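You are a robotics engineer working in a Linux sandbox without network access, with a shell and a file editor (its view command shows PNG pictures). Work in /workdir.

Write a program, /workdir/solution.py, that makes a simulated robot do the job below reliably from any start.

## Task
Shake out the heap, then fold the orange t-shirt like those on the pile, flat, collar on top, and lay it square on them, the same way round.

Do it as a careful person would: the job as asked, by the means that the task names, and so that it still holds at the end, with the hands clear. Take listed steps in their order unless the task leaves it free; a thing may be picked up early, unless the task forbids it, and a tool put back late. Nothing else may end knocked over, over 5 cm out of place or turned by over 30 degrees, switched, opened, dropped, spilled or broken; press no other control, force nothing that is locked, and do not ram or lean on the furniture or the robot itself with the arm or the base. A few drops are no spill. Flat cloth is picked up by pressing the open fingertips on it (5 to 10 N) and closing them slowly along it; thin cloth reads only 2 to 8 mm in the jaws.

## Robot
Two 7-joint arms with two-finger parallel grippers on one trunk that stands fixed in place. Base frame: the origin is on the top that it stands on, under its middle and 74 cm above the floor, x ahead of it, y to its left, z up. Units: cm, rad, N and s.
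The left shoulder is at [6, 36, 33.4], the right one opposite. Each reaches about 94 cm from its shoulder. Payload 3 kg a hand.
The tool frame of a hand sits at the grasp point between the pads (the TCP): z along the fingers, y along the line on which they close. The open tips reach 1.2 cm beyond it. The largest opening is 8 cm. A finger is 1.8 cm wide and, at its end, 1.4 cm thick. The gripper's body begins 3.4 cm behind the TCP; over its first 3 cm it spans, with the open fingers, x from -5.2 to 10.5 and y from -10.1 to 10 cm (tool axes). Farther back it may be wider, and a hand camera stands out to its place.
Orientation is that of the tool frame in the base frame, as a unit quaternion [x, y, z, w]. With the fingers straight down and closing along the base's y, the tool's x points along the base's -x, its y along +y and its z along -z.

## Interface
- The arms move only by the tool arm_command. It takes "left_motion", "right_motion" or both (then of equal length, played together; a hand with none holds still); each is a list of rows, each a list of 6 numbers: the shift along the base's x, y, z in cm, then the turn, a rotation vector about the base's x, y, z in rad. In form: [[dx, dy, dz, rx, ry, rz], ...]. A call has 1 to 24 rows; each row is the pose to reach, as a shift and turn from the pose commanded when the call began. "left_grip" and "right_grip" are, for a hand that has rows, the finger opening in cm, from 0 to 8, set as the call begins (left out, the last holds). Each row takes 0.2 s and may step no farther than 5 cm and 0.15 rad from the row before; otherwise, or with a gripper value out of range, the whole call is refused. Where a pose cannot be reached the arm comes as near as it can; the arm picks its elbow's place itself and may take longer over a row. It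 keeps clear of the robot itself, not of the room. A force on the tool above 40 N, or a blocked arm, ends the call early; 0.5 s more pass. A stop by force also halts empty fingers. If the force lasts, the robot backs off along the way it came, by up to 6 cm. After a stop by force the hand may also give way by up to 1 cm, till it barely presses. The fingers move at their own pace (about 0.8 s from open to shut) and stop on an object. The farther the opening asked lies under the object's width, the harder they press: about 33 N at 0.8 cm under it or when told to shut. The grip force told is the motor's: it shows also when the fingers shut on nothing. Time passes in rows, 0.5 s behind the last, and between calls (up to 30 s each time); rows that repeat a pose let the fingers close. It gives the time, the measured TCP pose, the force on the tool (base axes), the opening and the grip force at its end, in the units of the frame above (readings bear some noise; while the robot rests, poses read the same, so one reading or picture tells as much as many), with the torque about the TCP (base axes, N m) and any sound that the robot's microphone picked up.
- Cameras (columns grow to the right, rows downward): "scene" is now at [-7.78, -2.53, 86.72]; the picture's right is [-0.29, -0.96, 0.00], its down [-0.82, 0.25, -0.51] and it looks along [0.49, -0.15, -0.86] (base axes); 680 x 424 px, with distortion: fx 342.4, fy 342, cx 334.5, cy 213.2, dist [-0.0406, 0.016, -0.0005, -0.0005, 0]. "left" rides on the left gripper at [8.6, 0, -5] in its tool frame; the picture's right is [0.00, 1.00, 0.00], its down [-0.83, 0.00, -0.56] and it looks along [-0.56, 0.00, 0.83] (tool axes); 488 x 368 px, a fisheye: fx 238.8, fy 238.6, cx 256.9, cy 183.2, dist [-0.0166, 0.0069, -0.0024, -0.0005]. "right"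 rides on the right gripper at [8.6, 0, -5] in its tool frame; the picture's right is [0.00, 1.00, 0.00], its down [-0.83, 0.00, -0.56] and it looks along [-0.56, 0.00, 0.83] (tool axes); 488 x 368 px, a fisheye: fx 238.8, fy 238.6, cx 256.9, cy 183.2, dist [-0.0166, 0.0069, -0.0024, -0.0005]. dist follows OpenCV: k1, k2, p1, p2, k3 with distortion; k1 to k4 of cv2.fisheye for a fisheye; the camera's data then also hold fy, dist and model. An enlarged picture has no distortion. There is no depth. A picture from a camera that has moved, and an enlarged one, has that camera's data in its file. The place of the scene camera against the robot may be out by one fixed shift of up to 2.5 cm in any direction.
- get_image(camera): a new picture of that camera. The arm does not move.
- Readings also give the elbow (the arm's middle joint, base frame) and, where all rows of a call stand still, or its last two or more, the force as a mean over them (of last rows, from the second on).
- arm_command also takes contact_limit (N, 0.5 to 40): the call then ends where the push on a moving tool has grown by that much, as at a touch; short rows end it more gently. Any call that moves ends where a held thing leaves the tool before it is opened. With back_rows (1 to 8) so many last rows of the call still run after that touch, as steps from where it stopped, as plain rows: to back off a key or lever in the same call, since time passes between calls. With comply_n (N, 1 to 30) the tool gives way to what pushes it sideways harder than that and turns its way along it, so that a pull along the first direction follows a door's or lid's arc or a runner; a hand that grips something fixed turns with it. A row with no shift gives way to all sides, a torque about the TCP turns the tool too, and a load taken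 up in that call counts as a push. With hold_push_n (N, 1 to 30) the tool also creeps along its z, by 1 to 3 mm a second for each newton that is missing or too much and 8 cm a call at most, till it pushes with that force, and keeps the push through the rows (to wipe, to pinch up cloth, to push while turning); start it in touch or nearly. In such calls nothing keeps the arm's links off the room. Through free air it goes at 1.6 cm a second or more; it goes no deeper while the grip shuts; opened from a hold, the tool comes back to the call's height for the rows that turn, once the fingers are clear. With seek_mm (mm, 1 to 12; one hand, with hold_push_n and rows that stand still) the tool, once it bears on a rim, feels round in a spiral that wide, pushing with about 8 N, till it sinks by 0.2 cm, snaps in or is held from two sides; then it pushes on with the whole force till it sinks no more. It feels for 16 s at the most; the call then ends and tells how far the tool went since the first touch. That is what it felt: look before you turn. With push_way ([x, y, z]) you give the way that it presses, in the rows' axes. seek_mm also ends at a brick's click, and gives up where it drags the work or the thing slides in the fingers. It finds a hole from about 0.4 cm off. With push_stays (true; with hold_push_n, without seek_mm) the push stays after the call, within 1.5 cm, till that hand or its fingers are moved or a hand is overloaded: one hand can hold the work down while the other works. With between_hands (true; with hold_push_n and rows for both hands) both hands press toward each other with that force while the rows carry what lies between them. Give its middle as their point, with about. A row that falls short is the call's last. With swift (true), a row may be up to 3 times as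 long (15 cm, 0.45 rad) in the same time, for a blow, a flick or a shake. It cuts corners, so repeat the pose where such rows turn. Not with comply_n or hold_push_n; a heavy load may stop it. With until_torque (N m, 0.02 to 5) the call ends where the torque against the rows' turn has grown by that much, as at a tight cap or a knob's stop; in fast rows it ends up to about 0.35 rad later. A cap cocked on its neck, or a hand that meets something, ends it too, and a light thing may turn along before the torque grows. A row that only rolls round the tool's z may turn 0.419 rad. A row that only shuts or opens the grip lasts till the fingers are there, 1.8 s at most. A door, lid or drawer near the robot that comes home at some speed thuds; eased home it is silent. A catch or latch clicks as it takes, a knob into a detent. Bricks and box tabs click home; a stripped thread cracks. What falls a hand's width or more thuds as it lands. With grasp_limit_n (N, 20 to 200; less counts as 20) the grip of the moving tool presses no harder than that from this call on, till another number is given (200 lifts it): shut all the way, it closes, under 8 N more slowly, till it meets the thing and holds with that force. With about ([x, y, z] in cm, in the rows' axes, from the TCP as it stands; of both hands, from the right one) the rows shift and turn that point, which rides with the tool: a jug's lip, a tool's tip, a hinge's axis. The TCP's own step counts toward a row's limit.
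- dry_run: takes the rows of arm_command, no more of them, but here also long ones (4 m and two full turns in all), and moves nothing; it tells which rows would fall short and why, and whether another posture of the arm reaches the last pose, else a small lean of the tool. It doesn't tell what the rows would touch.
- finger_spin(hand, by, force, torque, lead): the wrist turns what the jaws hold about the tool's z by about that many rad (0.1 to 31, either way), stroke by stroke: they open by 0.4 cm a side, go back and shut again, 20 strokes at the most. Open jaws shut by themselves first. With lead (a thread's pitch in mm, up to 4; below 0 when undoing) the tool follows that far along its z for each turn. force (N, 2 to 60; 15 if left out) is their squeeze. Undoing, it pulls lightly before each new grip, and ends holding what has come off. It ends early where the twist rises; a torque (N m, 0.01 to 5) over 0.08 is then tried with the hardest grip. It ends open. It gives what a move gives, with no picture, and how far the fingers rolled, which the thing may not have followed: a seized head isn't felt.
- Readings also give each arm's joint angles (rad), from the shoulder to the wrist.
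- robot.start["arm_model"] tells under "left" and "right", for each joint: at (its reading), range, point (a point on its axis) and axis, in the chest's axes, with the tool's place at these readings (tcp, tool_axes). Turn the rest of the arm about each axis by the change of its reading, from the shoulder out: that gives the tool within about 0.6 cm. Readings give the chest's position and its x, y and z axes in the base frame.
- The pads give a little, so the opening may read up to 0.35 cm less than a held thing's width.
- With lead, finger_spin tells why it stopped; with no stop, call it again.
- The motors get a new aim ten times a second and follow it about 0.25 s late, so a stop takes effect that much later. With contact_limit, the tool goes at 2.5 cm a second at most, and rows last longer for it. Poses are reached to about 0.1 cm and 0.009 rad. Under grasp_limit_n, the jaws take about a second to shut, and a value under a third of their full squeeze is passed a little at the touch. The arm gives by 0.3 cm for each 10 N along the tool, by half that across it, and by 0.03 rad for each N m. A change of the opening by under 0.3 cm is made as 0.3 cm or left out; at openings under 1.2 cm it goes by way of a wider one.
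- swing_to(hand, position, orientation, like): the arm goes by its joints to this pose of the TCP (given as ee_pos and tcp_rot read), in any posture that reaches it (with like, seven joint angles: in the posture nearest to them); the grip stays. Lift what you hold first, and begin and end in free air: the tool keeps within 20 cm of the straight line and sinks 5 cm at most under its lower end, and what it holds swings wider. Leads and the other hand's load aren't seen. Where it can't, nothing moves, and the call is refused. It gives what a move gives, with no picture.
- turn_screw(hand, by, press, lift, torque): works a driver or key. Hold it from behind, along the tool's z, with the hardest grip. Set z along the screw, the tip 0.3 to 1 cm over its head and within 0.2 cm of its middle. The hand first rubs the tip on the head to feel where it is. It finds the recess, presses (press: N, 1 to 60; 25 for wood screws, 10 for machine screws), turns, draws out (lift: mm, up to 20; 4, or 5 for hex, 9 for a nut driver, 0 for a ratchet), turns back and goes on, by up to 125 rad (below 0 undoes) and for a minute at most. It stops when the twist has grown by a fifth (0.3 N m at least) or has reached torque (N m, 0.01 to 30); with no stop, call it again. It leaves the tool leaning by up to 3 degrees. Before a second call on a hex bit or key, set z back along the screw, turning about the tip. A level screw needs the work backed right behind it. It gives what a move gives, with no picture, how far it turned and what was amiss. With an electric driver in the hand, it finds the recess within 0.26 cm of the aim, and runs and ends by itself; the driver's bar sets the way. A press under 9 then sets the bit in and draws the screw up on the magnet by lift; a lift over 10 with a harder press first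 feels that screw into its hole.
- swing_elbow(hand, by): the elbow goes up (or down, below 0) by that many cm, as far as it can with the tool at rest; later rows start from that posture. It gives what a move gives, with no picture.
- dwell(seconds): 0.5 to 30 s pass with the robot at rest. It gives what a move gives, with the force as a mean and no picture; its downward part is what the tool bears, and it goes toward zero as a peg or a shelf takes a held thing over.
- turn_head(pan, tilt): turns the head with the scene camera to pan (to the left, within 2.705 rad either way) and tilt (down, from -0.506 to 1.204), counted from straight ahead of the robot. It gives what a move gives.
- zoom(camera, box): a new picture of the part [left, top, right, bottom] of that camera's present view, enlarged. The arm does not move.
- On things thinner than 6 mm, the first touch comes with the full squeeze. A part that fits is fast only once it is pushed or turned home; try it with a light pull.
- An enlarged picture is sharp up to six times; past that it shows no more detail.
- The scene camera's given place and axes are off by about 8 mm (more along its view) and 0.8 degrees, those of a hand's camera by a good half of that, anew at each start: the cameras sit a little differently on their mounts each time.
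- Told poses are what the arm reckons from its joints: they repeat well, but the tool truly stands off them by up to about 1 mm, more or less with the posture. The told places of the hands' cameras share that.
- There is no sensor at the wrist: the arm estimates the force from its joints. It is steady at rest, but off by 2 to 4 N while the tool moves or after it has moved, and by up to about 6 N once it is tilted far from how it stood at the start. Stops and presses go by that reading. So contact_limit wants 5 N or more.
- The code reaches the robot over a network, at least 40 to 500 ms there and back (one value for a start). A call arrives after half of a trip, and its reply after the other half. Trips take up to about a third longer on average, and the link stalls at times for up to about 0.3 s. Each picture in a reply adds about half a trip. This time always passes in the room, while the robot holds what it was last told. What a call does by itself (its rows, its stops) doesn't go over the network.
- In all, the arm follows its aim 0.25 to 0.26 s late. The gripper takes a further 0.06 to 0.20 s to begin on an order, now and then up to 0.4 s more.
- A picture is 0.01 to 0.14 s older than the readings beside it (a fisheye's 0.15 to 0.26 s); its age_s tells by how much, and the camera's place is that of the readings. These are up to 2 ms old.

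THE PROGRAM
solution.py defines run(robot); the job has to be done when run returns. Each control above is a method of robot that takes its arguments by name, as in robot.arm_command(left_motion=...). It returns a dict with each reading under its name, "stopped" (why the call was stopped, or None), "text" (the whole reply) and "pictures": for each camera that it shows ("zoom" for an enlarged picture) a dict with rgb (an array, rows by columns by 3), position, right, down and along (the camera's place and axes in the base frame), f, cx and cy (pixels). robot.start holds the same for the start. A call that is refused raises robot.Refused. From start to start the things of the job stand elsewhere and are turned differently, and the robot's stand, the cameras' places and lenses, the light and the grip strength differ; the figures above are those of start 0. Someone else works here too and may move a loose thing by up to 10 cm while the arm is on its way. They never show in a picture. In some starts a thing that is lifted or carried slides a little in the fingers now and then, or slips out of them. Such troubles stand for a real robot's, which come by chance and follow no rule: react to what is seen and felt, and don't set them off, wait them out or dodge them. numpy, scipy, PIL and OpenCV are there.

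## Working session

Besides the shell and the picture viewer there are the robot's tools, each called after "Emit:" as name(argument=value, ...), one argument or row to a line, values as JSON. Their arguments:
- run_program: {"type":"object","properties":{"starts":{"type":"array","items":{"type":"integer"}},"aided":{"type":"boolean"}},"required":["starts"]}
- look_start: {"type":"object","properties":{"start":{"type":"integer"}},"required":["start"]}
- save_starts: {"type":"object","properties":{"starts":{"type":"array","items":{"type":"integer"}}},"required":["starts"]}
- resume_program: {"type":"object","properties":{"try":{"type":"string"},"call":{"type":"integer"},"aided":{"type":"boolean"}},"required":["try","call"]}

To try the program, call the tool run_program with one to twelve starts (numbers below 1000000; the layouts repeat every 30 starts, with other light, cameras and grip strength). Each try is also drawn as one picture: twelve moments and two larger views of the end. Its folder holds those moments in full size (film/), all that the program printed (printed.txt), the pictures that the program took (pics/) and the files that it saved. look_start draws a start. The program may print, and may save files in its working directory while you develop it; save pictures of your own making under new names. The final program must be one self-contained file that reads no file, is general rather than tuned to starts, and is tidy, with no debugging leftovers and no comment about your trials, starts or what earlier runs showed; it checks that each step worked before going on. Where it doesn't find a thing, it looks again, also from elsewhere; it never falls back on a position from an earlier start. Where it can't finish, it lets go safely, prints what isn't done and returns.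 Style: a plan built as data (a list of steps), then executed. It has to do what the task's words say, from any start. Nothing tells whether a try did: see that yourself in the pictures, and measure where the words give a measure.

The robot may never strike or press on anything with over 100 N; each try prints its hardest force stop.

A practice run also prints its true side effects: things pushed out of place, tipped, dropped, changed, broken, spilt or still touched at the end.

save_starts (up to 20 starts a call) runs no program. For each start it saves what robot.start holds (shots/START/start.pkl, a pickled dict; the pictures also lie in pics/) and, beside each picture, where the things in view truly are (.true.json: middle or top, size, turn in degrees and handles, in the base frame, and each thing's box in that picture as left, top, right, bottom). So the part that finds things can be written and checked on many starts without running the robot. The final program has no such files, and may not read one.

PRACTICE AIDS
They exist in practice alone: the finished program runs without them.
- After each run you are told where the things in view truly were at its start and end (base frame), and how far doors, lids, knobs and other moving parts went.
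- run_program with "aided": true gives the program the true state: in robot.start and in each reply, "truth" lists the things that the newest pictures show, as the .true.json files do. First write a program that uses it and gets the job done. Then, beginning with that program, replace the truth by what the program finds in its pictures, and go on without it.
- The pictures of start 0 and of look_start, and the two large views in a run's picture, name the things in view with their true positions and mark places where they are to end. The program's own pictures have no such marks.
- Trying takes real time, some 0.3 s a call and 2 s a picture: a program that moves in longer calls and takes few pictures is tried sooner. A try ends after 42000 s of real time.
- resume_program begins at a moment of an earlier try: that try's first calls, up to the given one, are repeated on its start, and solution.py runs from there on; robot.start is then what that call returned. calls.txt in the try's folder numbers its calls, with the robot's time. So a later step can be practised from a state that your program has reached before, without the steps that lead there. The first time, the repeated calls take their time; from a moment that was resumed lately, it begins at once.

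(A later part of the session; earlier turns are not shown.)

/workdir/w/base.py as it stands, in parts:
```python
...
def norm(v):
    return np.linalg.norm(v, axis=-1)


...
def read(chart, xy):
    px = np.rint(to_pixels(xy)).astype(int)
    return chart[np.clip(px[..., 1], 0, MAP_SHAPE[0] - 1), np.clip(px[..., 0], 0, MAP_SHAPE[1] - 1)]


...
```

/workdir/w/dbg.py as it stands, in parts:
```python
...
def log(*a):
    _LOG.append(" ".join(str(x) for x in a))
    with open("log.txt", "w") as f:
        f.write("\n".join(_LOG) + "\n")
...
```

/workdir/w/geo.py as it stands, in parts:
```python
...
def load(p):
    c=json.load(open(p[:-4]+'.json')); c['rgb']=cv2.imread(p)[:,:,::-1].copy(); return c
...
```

View /tmp/a.png

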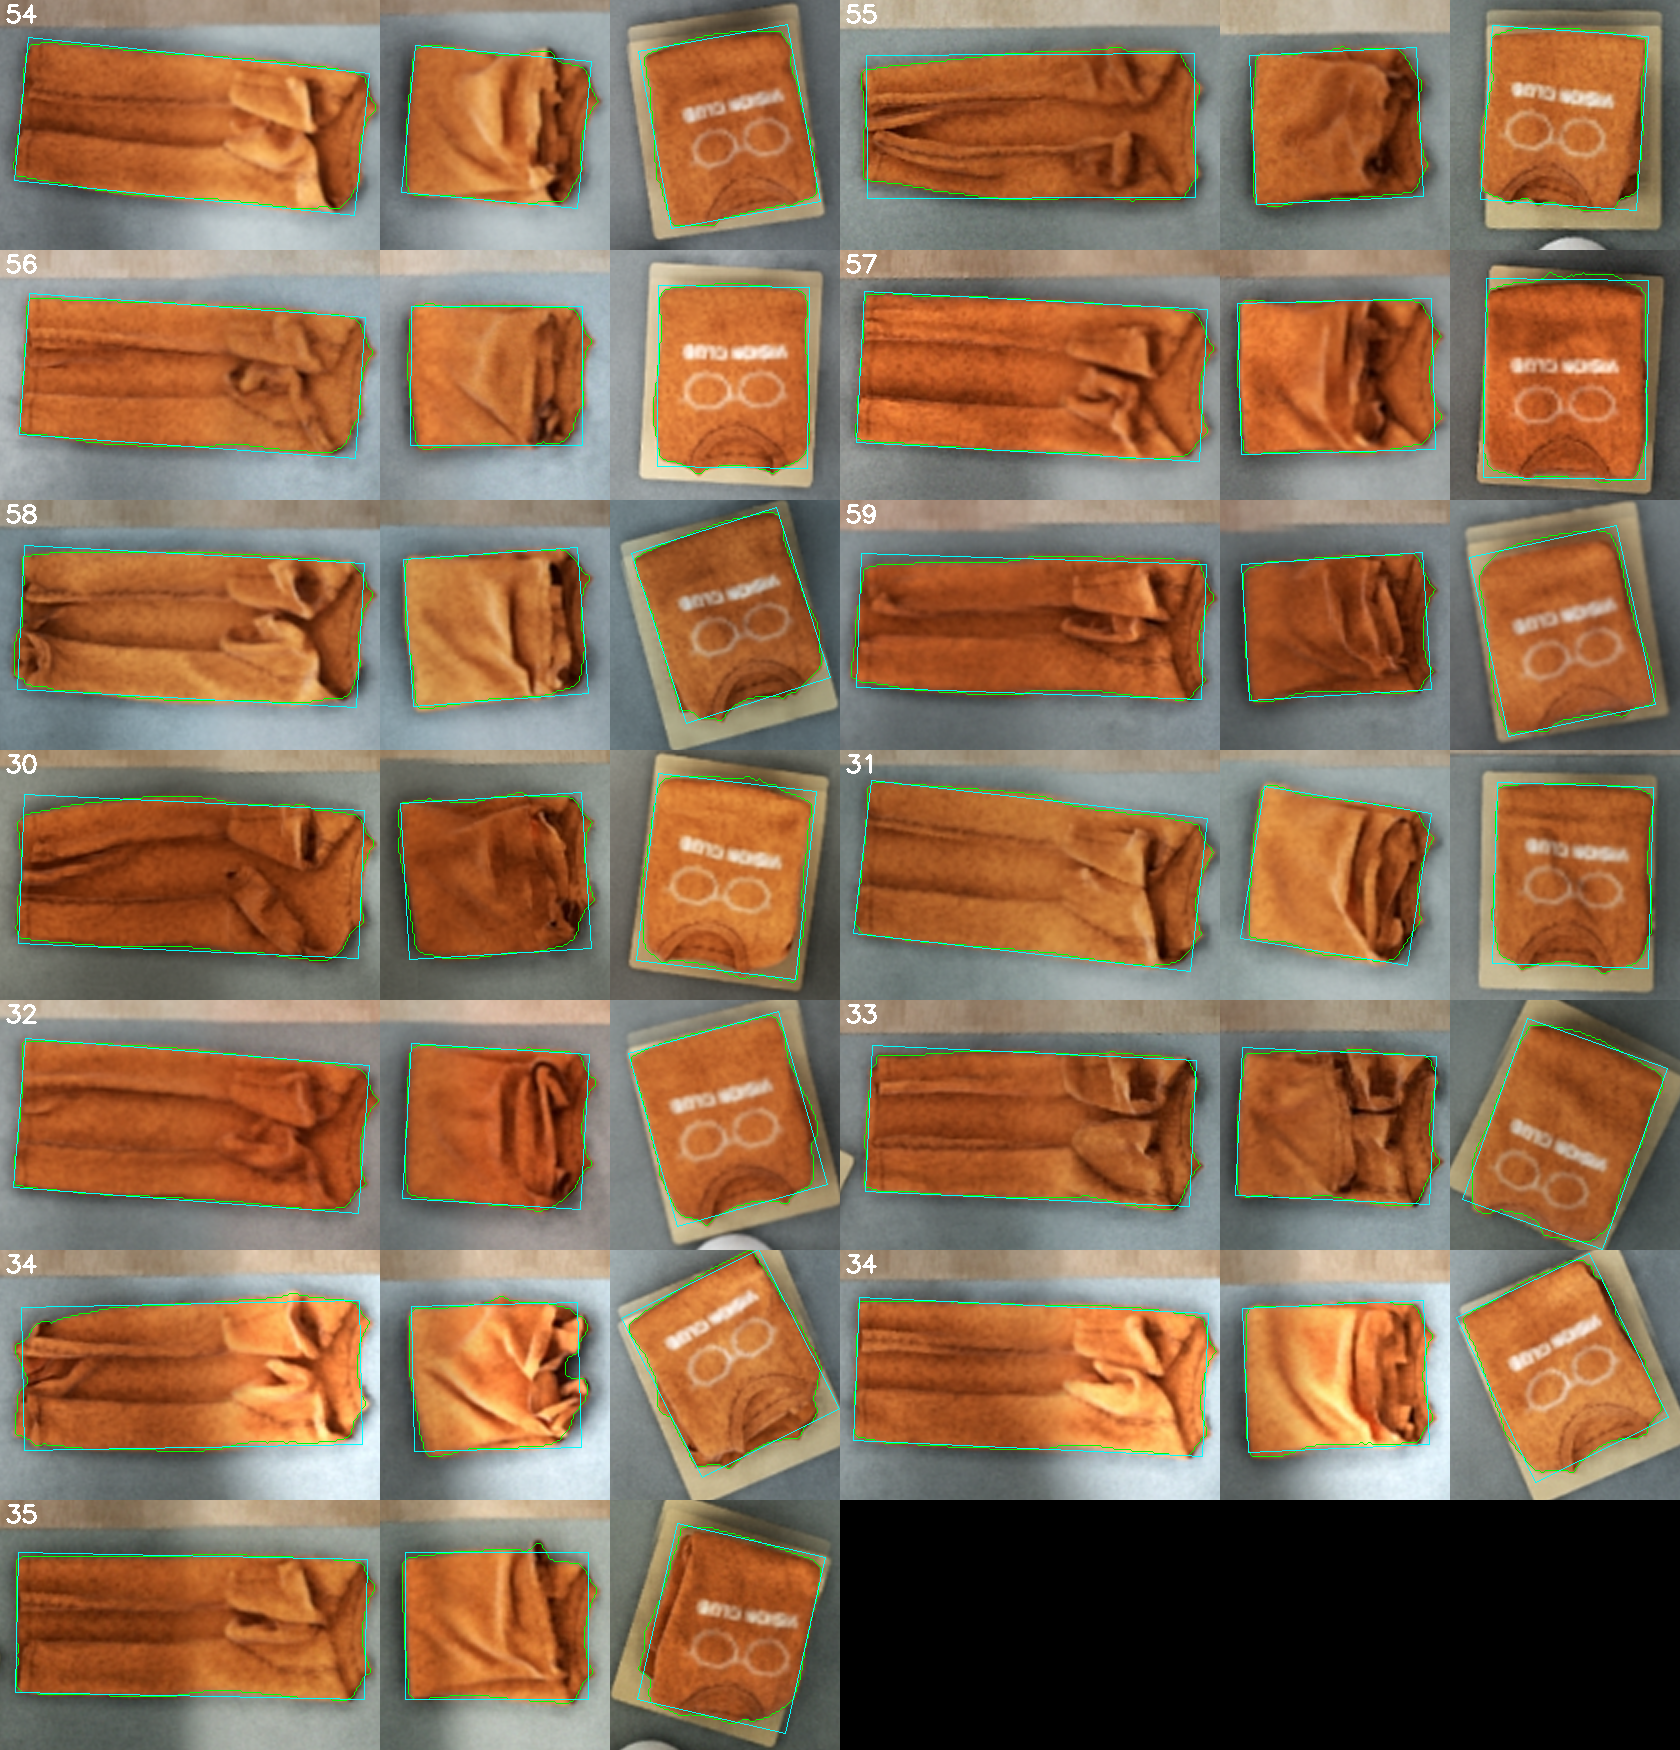

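```bash
cd /workdir; for s in 54 55 56 57 58 59 30 31 32 33 34 35; do echo "== $s"; grep -E "^(MEASURE|PLACE|DONE|FINAL)" runs/019_start$s/log.txt | sed -E "s/FINAL .*'neck': (\[[^]]*\]).*/FINAL neck \1/" | cut -c1-110; done; grep -h FINAL runs/019_start54/log.txt | cut -c1-1500
```

```text
== 54
MEASURE strip [ 42.8 -13.7] -96 17.9 x 42.8 fill 1.01 jut [0.4 1.3]
MEASURE packet [ 40.9 -18.9] -95 18.4 x 22.1 fill 1.01 jut [0.7 1.4]
PLACE -1.0 45
FINAL {} {}
DONE print shift [ 0.9 -2.3] overhang [1.2 1.4] turn 1
== 55
MEASURE strip [43.  -7.9] -90 17.9 x 41.0 fill 0.99 jut [0.8 0.6]
MEASURE packet [ 43.6 -15.3] -87 18.6 x 20.9 fill 1.00 jut [0.5 0.7]
PLACE -1.0 45
FINAL {} {}
DONE print shift [-0.3 -1.2] overhang [1.4 1.5] turn -5
== 56
MEASURE strip [ 43.1 -10.6] -94 17.7 x 42.1 fill 1.00 jut [0.5 1.3]
MEASURE packet [ 42.5 -19.1] -90 17.4 x 21.5 fill 1.01 jut [0.6 1.1]
PLACE -1.0 45
FINAL {} {}
DONE print shift [ 0.9 -2.3] overhang [1.6 1.8] turn 1
== 57
MEASURE strip [ 43.3 -10.2] -93 19.0 x 42.9 fill 1.01 jut [0.2 1.1]
MEASURE packet [ 43.1 -18.1] -88 18.9 x 24.3 fill 1.01 jut [0.3 1.2]
PLACE -1.0 45
FINAL {} {}
DONE print shift [-0.5 -3.1] overhang [1.1 2. ] turn 0
== 58
MEASURE strip [ 43.3 -10.5] -93 18.0 x 42.5 fill 1.01 jut [0.4 1.3]
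MEASURE packet [ 42.8 -19.5] -86 18.3 x 21.9 fill 1.00 jut [0.5 1.3]
PLACE -1.0 45
FINAL {} {}
DONE print shift [ 1.  -1.4] overhang [2.2 2. ] turn 2
== 59
MEASURE strip [ 42.6 -14.4] -92 16.8 x 43.2 fill 1.00 jut [0.7 1.1]
MEASURE packet [ 42.4 -19.8] -86 17.1 x 22.8 fill 1.01 jut [0.4 1.3]
PLACE -1.0 45
FINAL {} {}
DONE print shift [-0.3 -3.9] overhang [1.3 1.7] turn 2
== 30
MEASURE strip [ 41.8 -10.4] -93 18.5 x 42.6 fill 1.00 jut [0.7 1.3]
MEASURE packet [ 40.6 -19.9] -87 19.5 x 22.7 fill 1.00 jut [0.5 1.2]
PLACE -1.0 45
FINAL {} {}
DONE print shift [ 0.4 -2.5] overhang [0.8 1.4] turn -1
== 31
MEASURE strip [42.1 -9.9] -96 19.2 x 42.3 fill 1.01 jut [0.6 1.3]
MEASURE packet [ 41.2 -18.5] -99 19.2 x 21.1 fill 1.00 jut [0.5 0.9]
PLACE -1.0 45
FINAL {} {}
DONE print shift [ 1.  -1.6] overhang [1.8 1.4] turn -2
== 32
MEASURE strip [ 42.5 -11.3] -94 18.7 x 43.2 fill 1.00 jut [0.3 1.5]
MEASURE packet [ 42.4 -18.3] -94 19.4 x 22.3 fill 1.00 jut [0.6 1.1]
PLACE -1.0 45
FINAL {} {}
DONE print shift [ 0.5 -1.4] overhang [2.  1.6] turn 1
== 33
MEASURE strip [43.7 -9. ] -93 18.3 x 40.6 fill 1.00 jut [0.6 1.2]
MEASURE packet [ 43.2 -16.5] -93 18.5 x 24.2 fill 1.01 jut [0.5 1.1]
PLACE -1.0 45
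FINAL {} {}
DONE print shift [-0.  -7.1] overhang [1.  3.4] turn -176
== 34
MEASURE strip [43.  -8.7] -89 18.0 x 42.2 fill 1.00 jut [1.  1.3]
MEASURE packet [ 43.3 -19. ] -89 18.1 x 20.9 fill 0.99 jut [0.9 1.2]
PLACE -1.0 45
FINAL {} {}
DONE print shift [1.3 1.9] overhang [2.4 2.6] turn 3
MEASURE strip [ 43.4 -10.5] -93 18.0 x 43.7 fill 1.01 jut [0.3 1.2]
MEASURE packet [ 43.8 -19.2] -88 18.0 x 22.6 fill 1.00 jut [0.8 1. ]
PLACE -1.0 45
FINAL {} {}
DONE print shift [ 0.5 -1.1] overhang [0.8 2.3] turn 2
== 35
MEASURE strip [ 43.3 -14.1] -91 17.5 x 43.7 fill 1.00 jut [0.3 1. ]
MEASURE packet [ 42.2 -19.7] -90 18.5 x 22.8 fill 1.00 jut [1.  1.1]
PLACE -1.0 45
FINAL {} {}
DONE print shift [ 1.7 -2.7] overhang [1.6 1.6] turn 3
FINAL {} {}
```

```bash
cd /workdir/w; ls -la /tmp/pairs.pkl /tmp/surv.pkl; cat > t38.py <<'EOF'
from libv import *
import collections
R=collections.defaultdict(list)
for d in sorted(glob.glob('/workdir/runs/01[678]_start*')):
    L=open(d+'/log.txt').read().split('\n'); T=None; seq=[]; opt=None; Ts=None
    for l in L:
        if l.startswith('    T '):
            m=re.match(r'    T (\[\[.*\]\]) (\[.*\])',l); T=np.array(ast.literal_eval(m.group(1))+[ast.literal_eval(m.group(2))])
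        if l.startswith('ROUND'): Ts=T; opt=None
        if l.startswith('options'): opt=l; P={}
        if l.startswith('STEP shake'): seq.append(['shake',None]); opt=None
        if l.startswith('PINCH') and opt:
            P.update(ast.literal_eval(l[6:]))
        if l.startswith('TAUT') and opt and len(P)==2:
            def lab(p):
                dd=np.linalg.norm(Ts[:,:2]-p,axis=1); near=[k for k in range(4) if dd[k]<(6 if k<2 else 8.5)]
                return near[0] if len(near)==1 else None
            la,lb=lab(P['left'][0]),lab(P['right'][0])
            k={(1,2):'L',(0,3):'L',(2,1):'R',(3,0):'R',(0,1):'HH',(1,0):'HH',(2,3):'SS',(3,2):'SS'}.get((la,lb),'X' if None in (la,lb) else 'D')
            if k=='X' and (la in(0,1) or lb in (0,1)): k='HX'
            elif k=='X' and (la in(2,3) or lb in (2,3)): k='SX'
            src='tips' if 'None' in opt[:24] else 'swap' if '(8.5' in opt[:16] else 'shape'
            seq.append([src+':'+k,float(l.split()[1])])
        if l.startswith('STEP fold the other'):
            for i,(k,s) in enumerate(seq): R[k].append(len(seq)-i)
            seq=[]
    for i,(k,s) in enumerate(seq): R[k].append(len(seq)-i+3)
for k in sorted(R): print(k,len(R[k]),'mean %.1f median %.0f'%(np.mean(R[k]),np.median(R[k])),sorted(R[k])[:40])
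EOF
python3 t38.py
```

```text
-rw-r--r-- 1 agent agent    240051 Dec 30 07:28 /tmp/pairs.pkl
-rw-r--r-- 1 agent agent 167078258 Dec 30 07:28 /tmp/surv.pkl
shake 20 mean 6.8 median 6 [2, 3, 4, 4, 4, 4, 4, 5, 5, 6, 7, 7, 8, 8, 8, 11, 11, 11, 11, 13]
shape:L 39 mean 4.3 median 4 [1, 1, 1, 1, 1, 1, 1, 1, 2, 2, 2, 3, 3, 4, 4, 4, 4, 4, 4, 4, 4, 4, 4, 5, 5, 5, 5, 5, 6, 6, 6, 7, 7, 8, 8, 8, 9, 9, 10]
shape:R 6 mean 5.8 median 6 [4, 6, 6, 6, 6, 7]
shape:SX 2 mean 4.5 median 4 [4, 5]
shape:X 12 mean 4.4 median 4 [4, 4, 4, 4, 4, 4, 4, 5, 5, 5, 5, 5]
swap:HX 1 mean 9.0 median 9 [9]
swap:L 10 mean 4.6 median 5 [2, 2, 2, 5, 5, 5, 5, 6, 6, 8]
swap:R 2 mean 7.5 median 8 [7, 8]
swap:SS 2 mean 5.5 median 6 [4, 7]
swap:SX 3 mean 6.0 median 5 [4, 5, 9]
swap:X 5 mean 4.0 median 4 [4, 4, 4, 4, 4]
tips:D 3 mean 6.0 median 7 [4, 7, 7]
tips:HH 3 mean 7.7 median 7 [6, 7, 10]
tips:HX 6 mean 6.2 median 6 [3, 5, 6, 6, 8, 9]
tips:L 12 mean 6.2 median 5 [2, 4, 4, 4, 5, 5, 5, 7, 8, 10, 10, 10]
tips:R 4 mean 5.0 median 5 [3, 3, 7, 7]
tips:SX 14 mean 7.1 median 7 [3, 3, 5, 5, 6, 6, 6, 8, 8, 9, 9, 9, 10, 12]
tips:X 2 mean 6.0 median 6 [5, 7]
```

```bash
cd /workdir/w; cat > t39.py <<'EOF'
import pickle,collections,numpy as np
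from scipy.optimize import minimize
R=pickle.load(open('/tmp/pairs.pkl','rb'))
G=collections.defaultdict(list)
for r in R: G[r[0]].append(r)
def F(r):
    n,k,m,sa,sb,cut,fa,fb,span,depth,place,area,ov=r
    return [sa+sb,cut,max(fa,fb)/12,min(fa,fb)/12,abs(span-28)/12,min(depth,4.5)/4.5,(2.5<depth<11 and abs(place-.5)>.1 and span>23),(depth>2)*np.clip((place-.5)*4,-1,1),depth>9]
names='sharp cut fmax fmin span depth armpit place deep'.split()
V=dict(L=1,R=.75,SS=.35,X=.25,D=.15,HH=0)
D=[(np.array([F(r) for r in g],float),np.array([V[r[1]] for r in g]),[r[1] for r in g]) for g in G.values()]
def ev(w): return collections.Counter(k[int((X@w).argmax())] for X,v,k in D)
def obj(w,use):
    t=0
    for X,v,k in D:
        s=X[:,use]@w; p=np.exp(s-s.max()); p/=p.sum(); t+=p@v
    return -t+0.12*(w@w)
print('now',ev(np.array([1.3,-5,1,0,-1,0,1.2,0,0])))
for use in (list(range(9)),[0,1,2,4,5],[0,1,2,4,5,7],[0,1,2,4,6,7],[0,1,2,4,5,6,7]):
    w=minimize(obj,np.zeros(len(use)),args=(use,)).x; W=np.zeros(9); W[use]=w
    print({names[i]:round(x,1) for i,x in zip(use,w)},ev(W))
EOF
python3 t39.py
```

```text
now Counter({'X': 90, 'L': 44, 'R': 8, 'HH': 6, 'D': 4, 'SS': 1})
{'sharp': np.float64(1.9), 'cut': np.float64(-1.5), 'fmax': np.float64(2.5), 'fmin': np.float64(1.4), 'span': np.float64(-0.8), 'depth': np.float64(5.0), 'armpit': np.float64(0.9), 'place': np.float64(0.2), 'deep': np.float64(-0.4)} Counter({'X': 81, 'L': 52, 'R': 10, 'D': 6, 'SS': 3, 'HH': 1})
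{'sharp': np.float64(1.9), 'cut': np.float64(-1.7), 'fmax': np.float64(2.6), 'span': np.float64(-1.4), 'depth': np.float64(5.3)} Counter({'X': 81, 'L': 52, 'R': 10, 'D': 5, 'SS': 3, 'HH': 2})
{'sharp': np.float64(1.9), 'cut': np.float64(-1.7), 'fmax': np.float64(2.8), 'span': np.float64(-1.4), 'depth': np.float64(5.2), 'place': np.float64(0.4)} Counter({'X': 81, 'L': 52, 'R': 10, 'D': 5, 'SS': 3, 'HH': 2})
{'sharp': np.float64(2.1), 'cut': np.float64(-2.2), 'fmax': np.float64(3.3), 'span': np.float64(-1.8), 'armpit': np.float64(2.7), 'place': np.float64(0.2)} Counter({'X': 88, 'L': 44, 'D': 7, 'R': 7, 'HH': 6, 'SS': 1})
{'sharp': np.float64(1.9), 'cut': np.float64(-1.8), 'fmax': np.float64(2.7), 'span': np.float64(-1.3), 'depth': np.float64(5.1), 'armpit': np.float64(0.6), 'place': np.float64(0.3)} Counter({'X': 80, 'L': 53, 'R': 10, 'D': 5, 'SS': 3, 'HH': 2})
```

```bash
cd /workdir; grep -hE "^folded" runs/019_start*/log.txt | cut -c1-42 | sort | uniq -c | sort -k4,4 -k6,6n | awk '{printf "%s:%s ",$4,$6}'; echo; grep -nE "^folded|show .* survey" runs/019_start34/log.txt | grep -B1 "print 12.1" | cut -c1-80
```

```text
False:0.0 False:1.3 False:9.9 False:10.5 False:10.8 False:10.9 False:11.9 False:12.1 False:14.3 False:19.2 False:20.5 False:21.4 False:22.4 False:28.6 False:29.7 True:0.0 True:0.0 True:0.0 True:0.0 True:0.0 True:0.2 True:0.4 True:1.4 True:2.7 
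426:  show 69 survey
427:folded? face_down False print 12.1 cover 0.99 off [ 0.3  0.5  0.7  0.6  0.5 
```

```bash
cd /workdir; python3 - <<'EOF'
import cv2,glob,re,numpy as np
T=[]
for d in sorted(glob.glob('runs/019_start*')):
    L=open(d+'/log.txt').read().split('\n')
    for i,l in enumerate(L):
        m=re.match(r'folded\? face_down (\w+) print (\S+)',l)
        if m and 1<float(m.group(2))<15:
            n=int(L[i-1].split()[1]); im=cv2.imread(d+'/d%02d_survey.png'%n)[80:430,340:840].copy()
            cv2.putText(im,'%s:%d %s %s'%(d[-2:],n,m.group(1),m.group(2)),(5,22),0,0.7,(255,255,255),2); T.append(im)
while len(T)%3: T.append(T[0]*0)
cv2.imwrite('/tmp/a.png',np.vstack([np.hstack(T[i:i+3]) for i in range(0,len(T),3)]))
EOF
```

```text
(no output)
```

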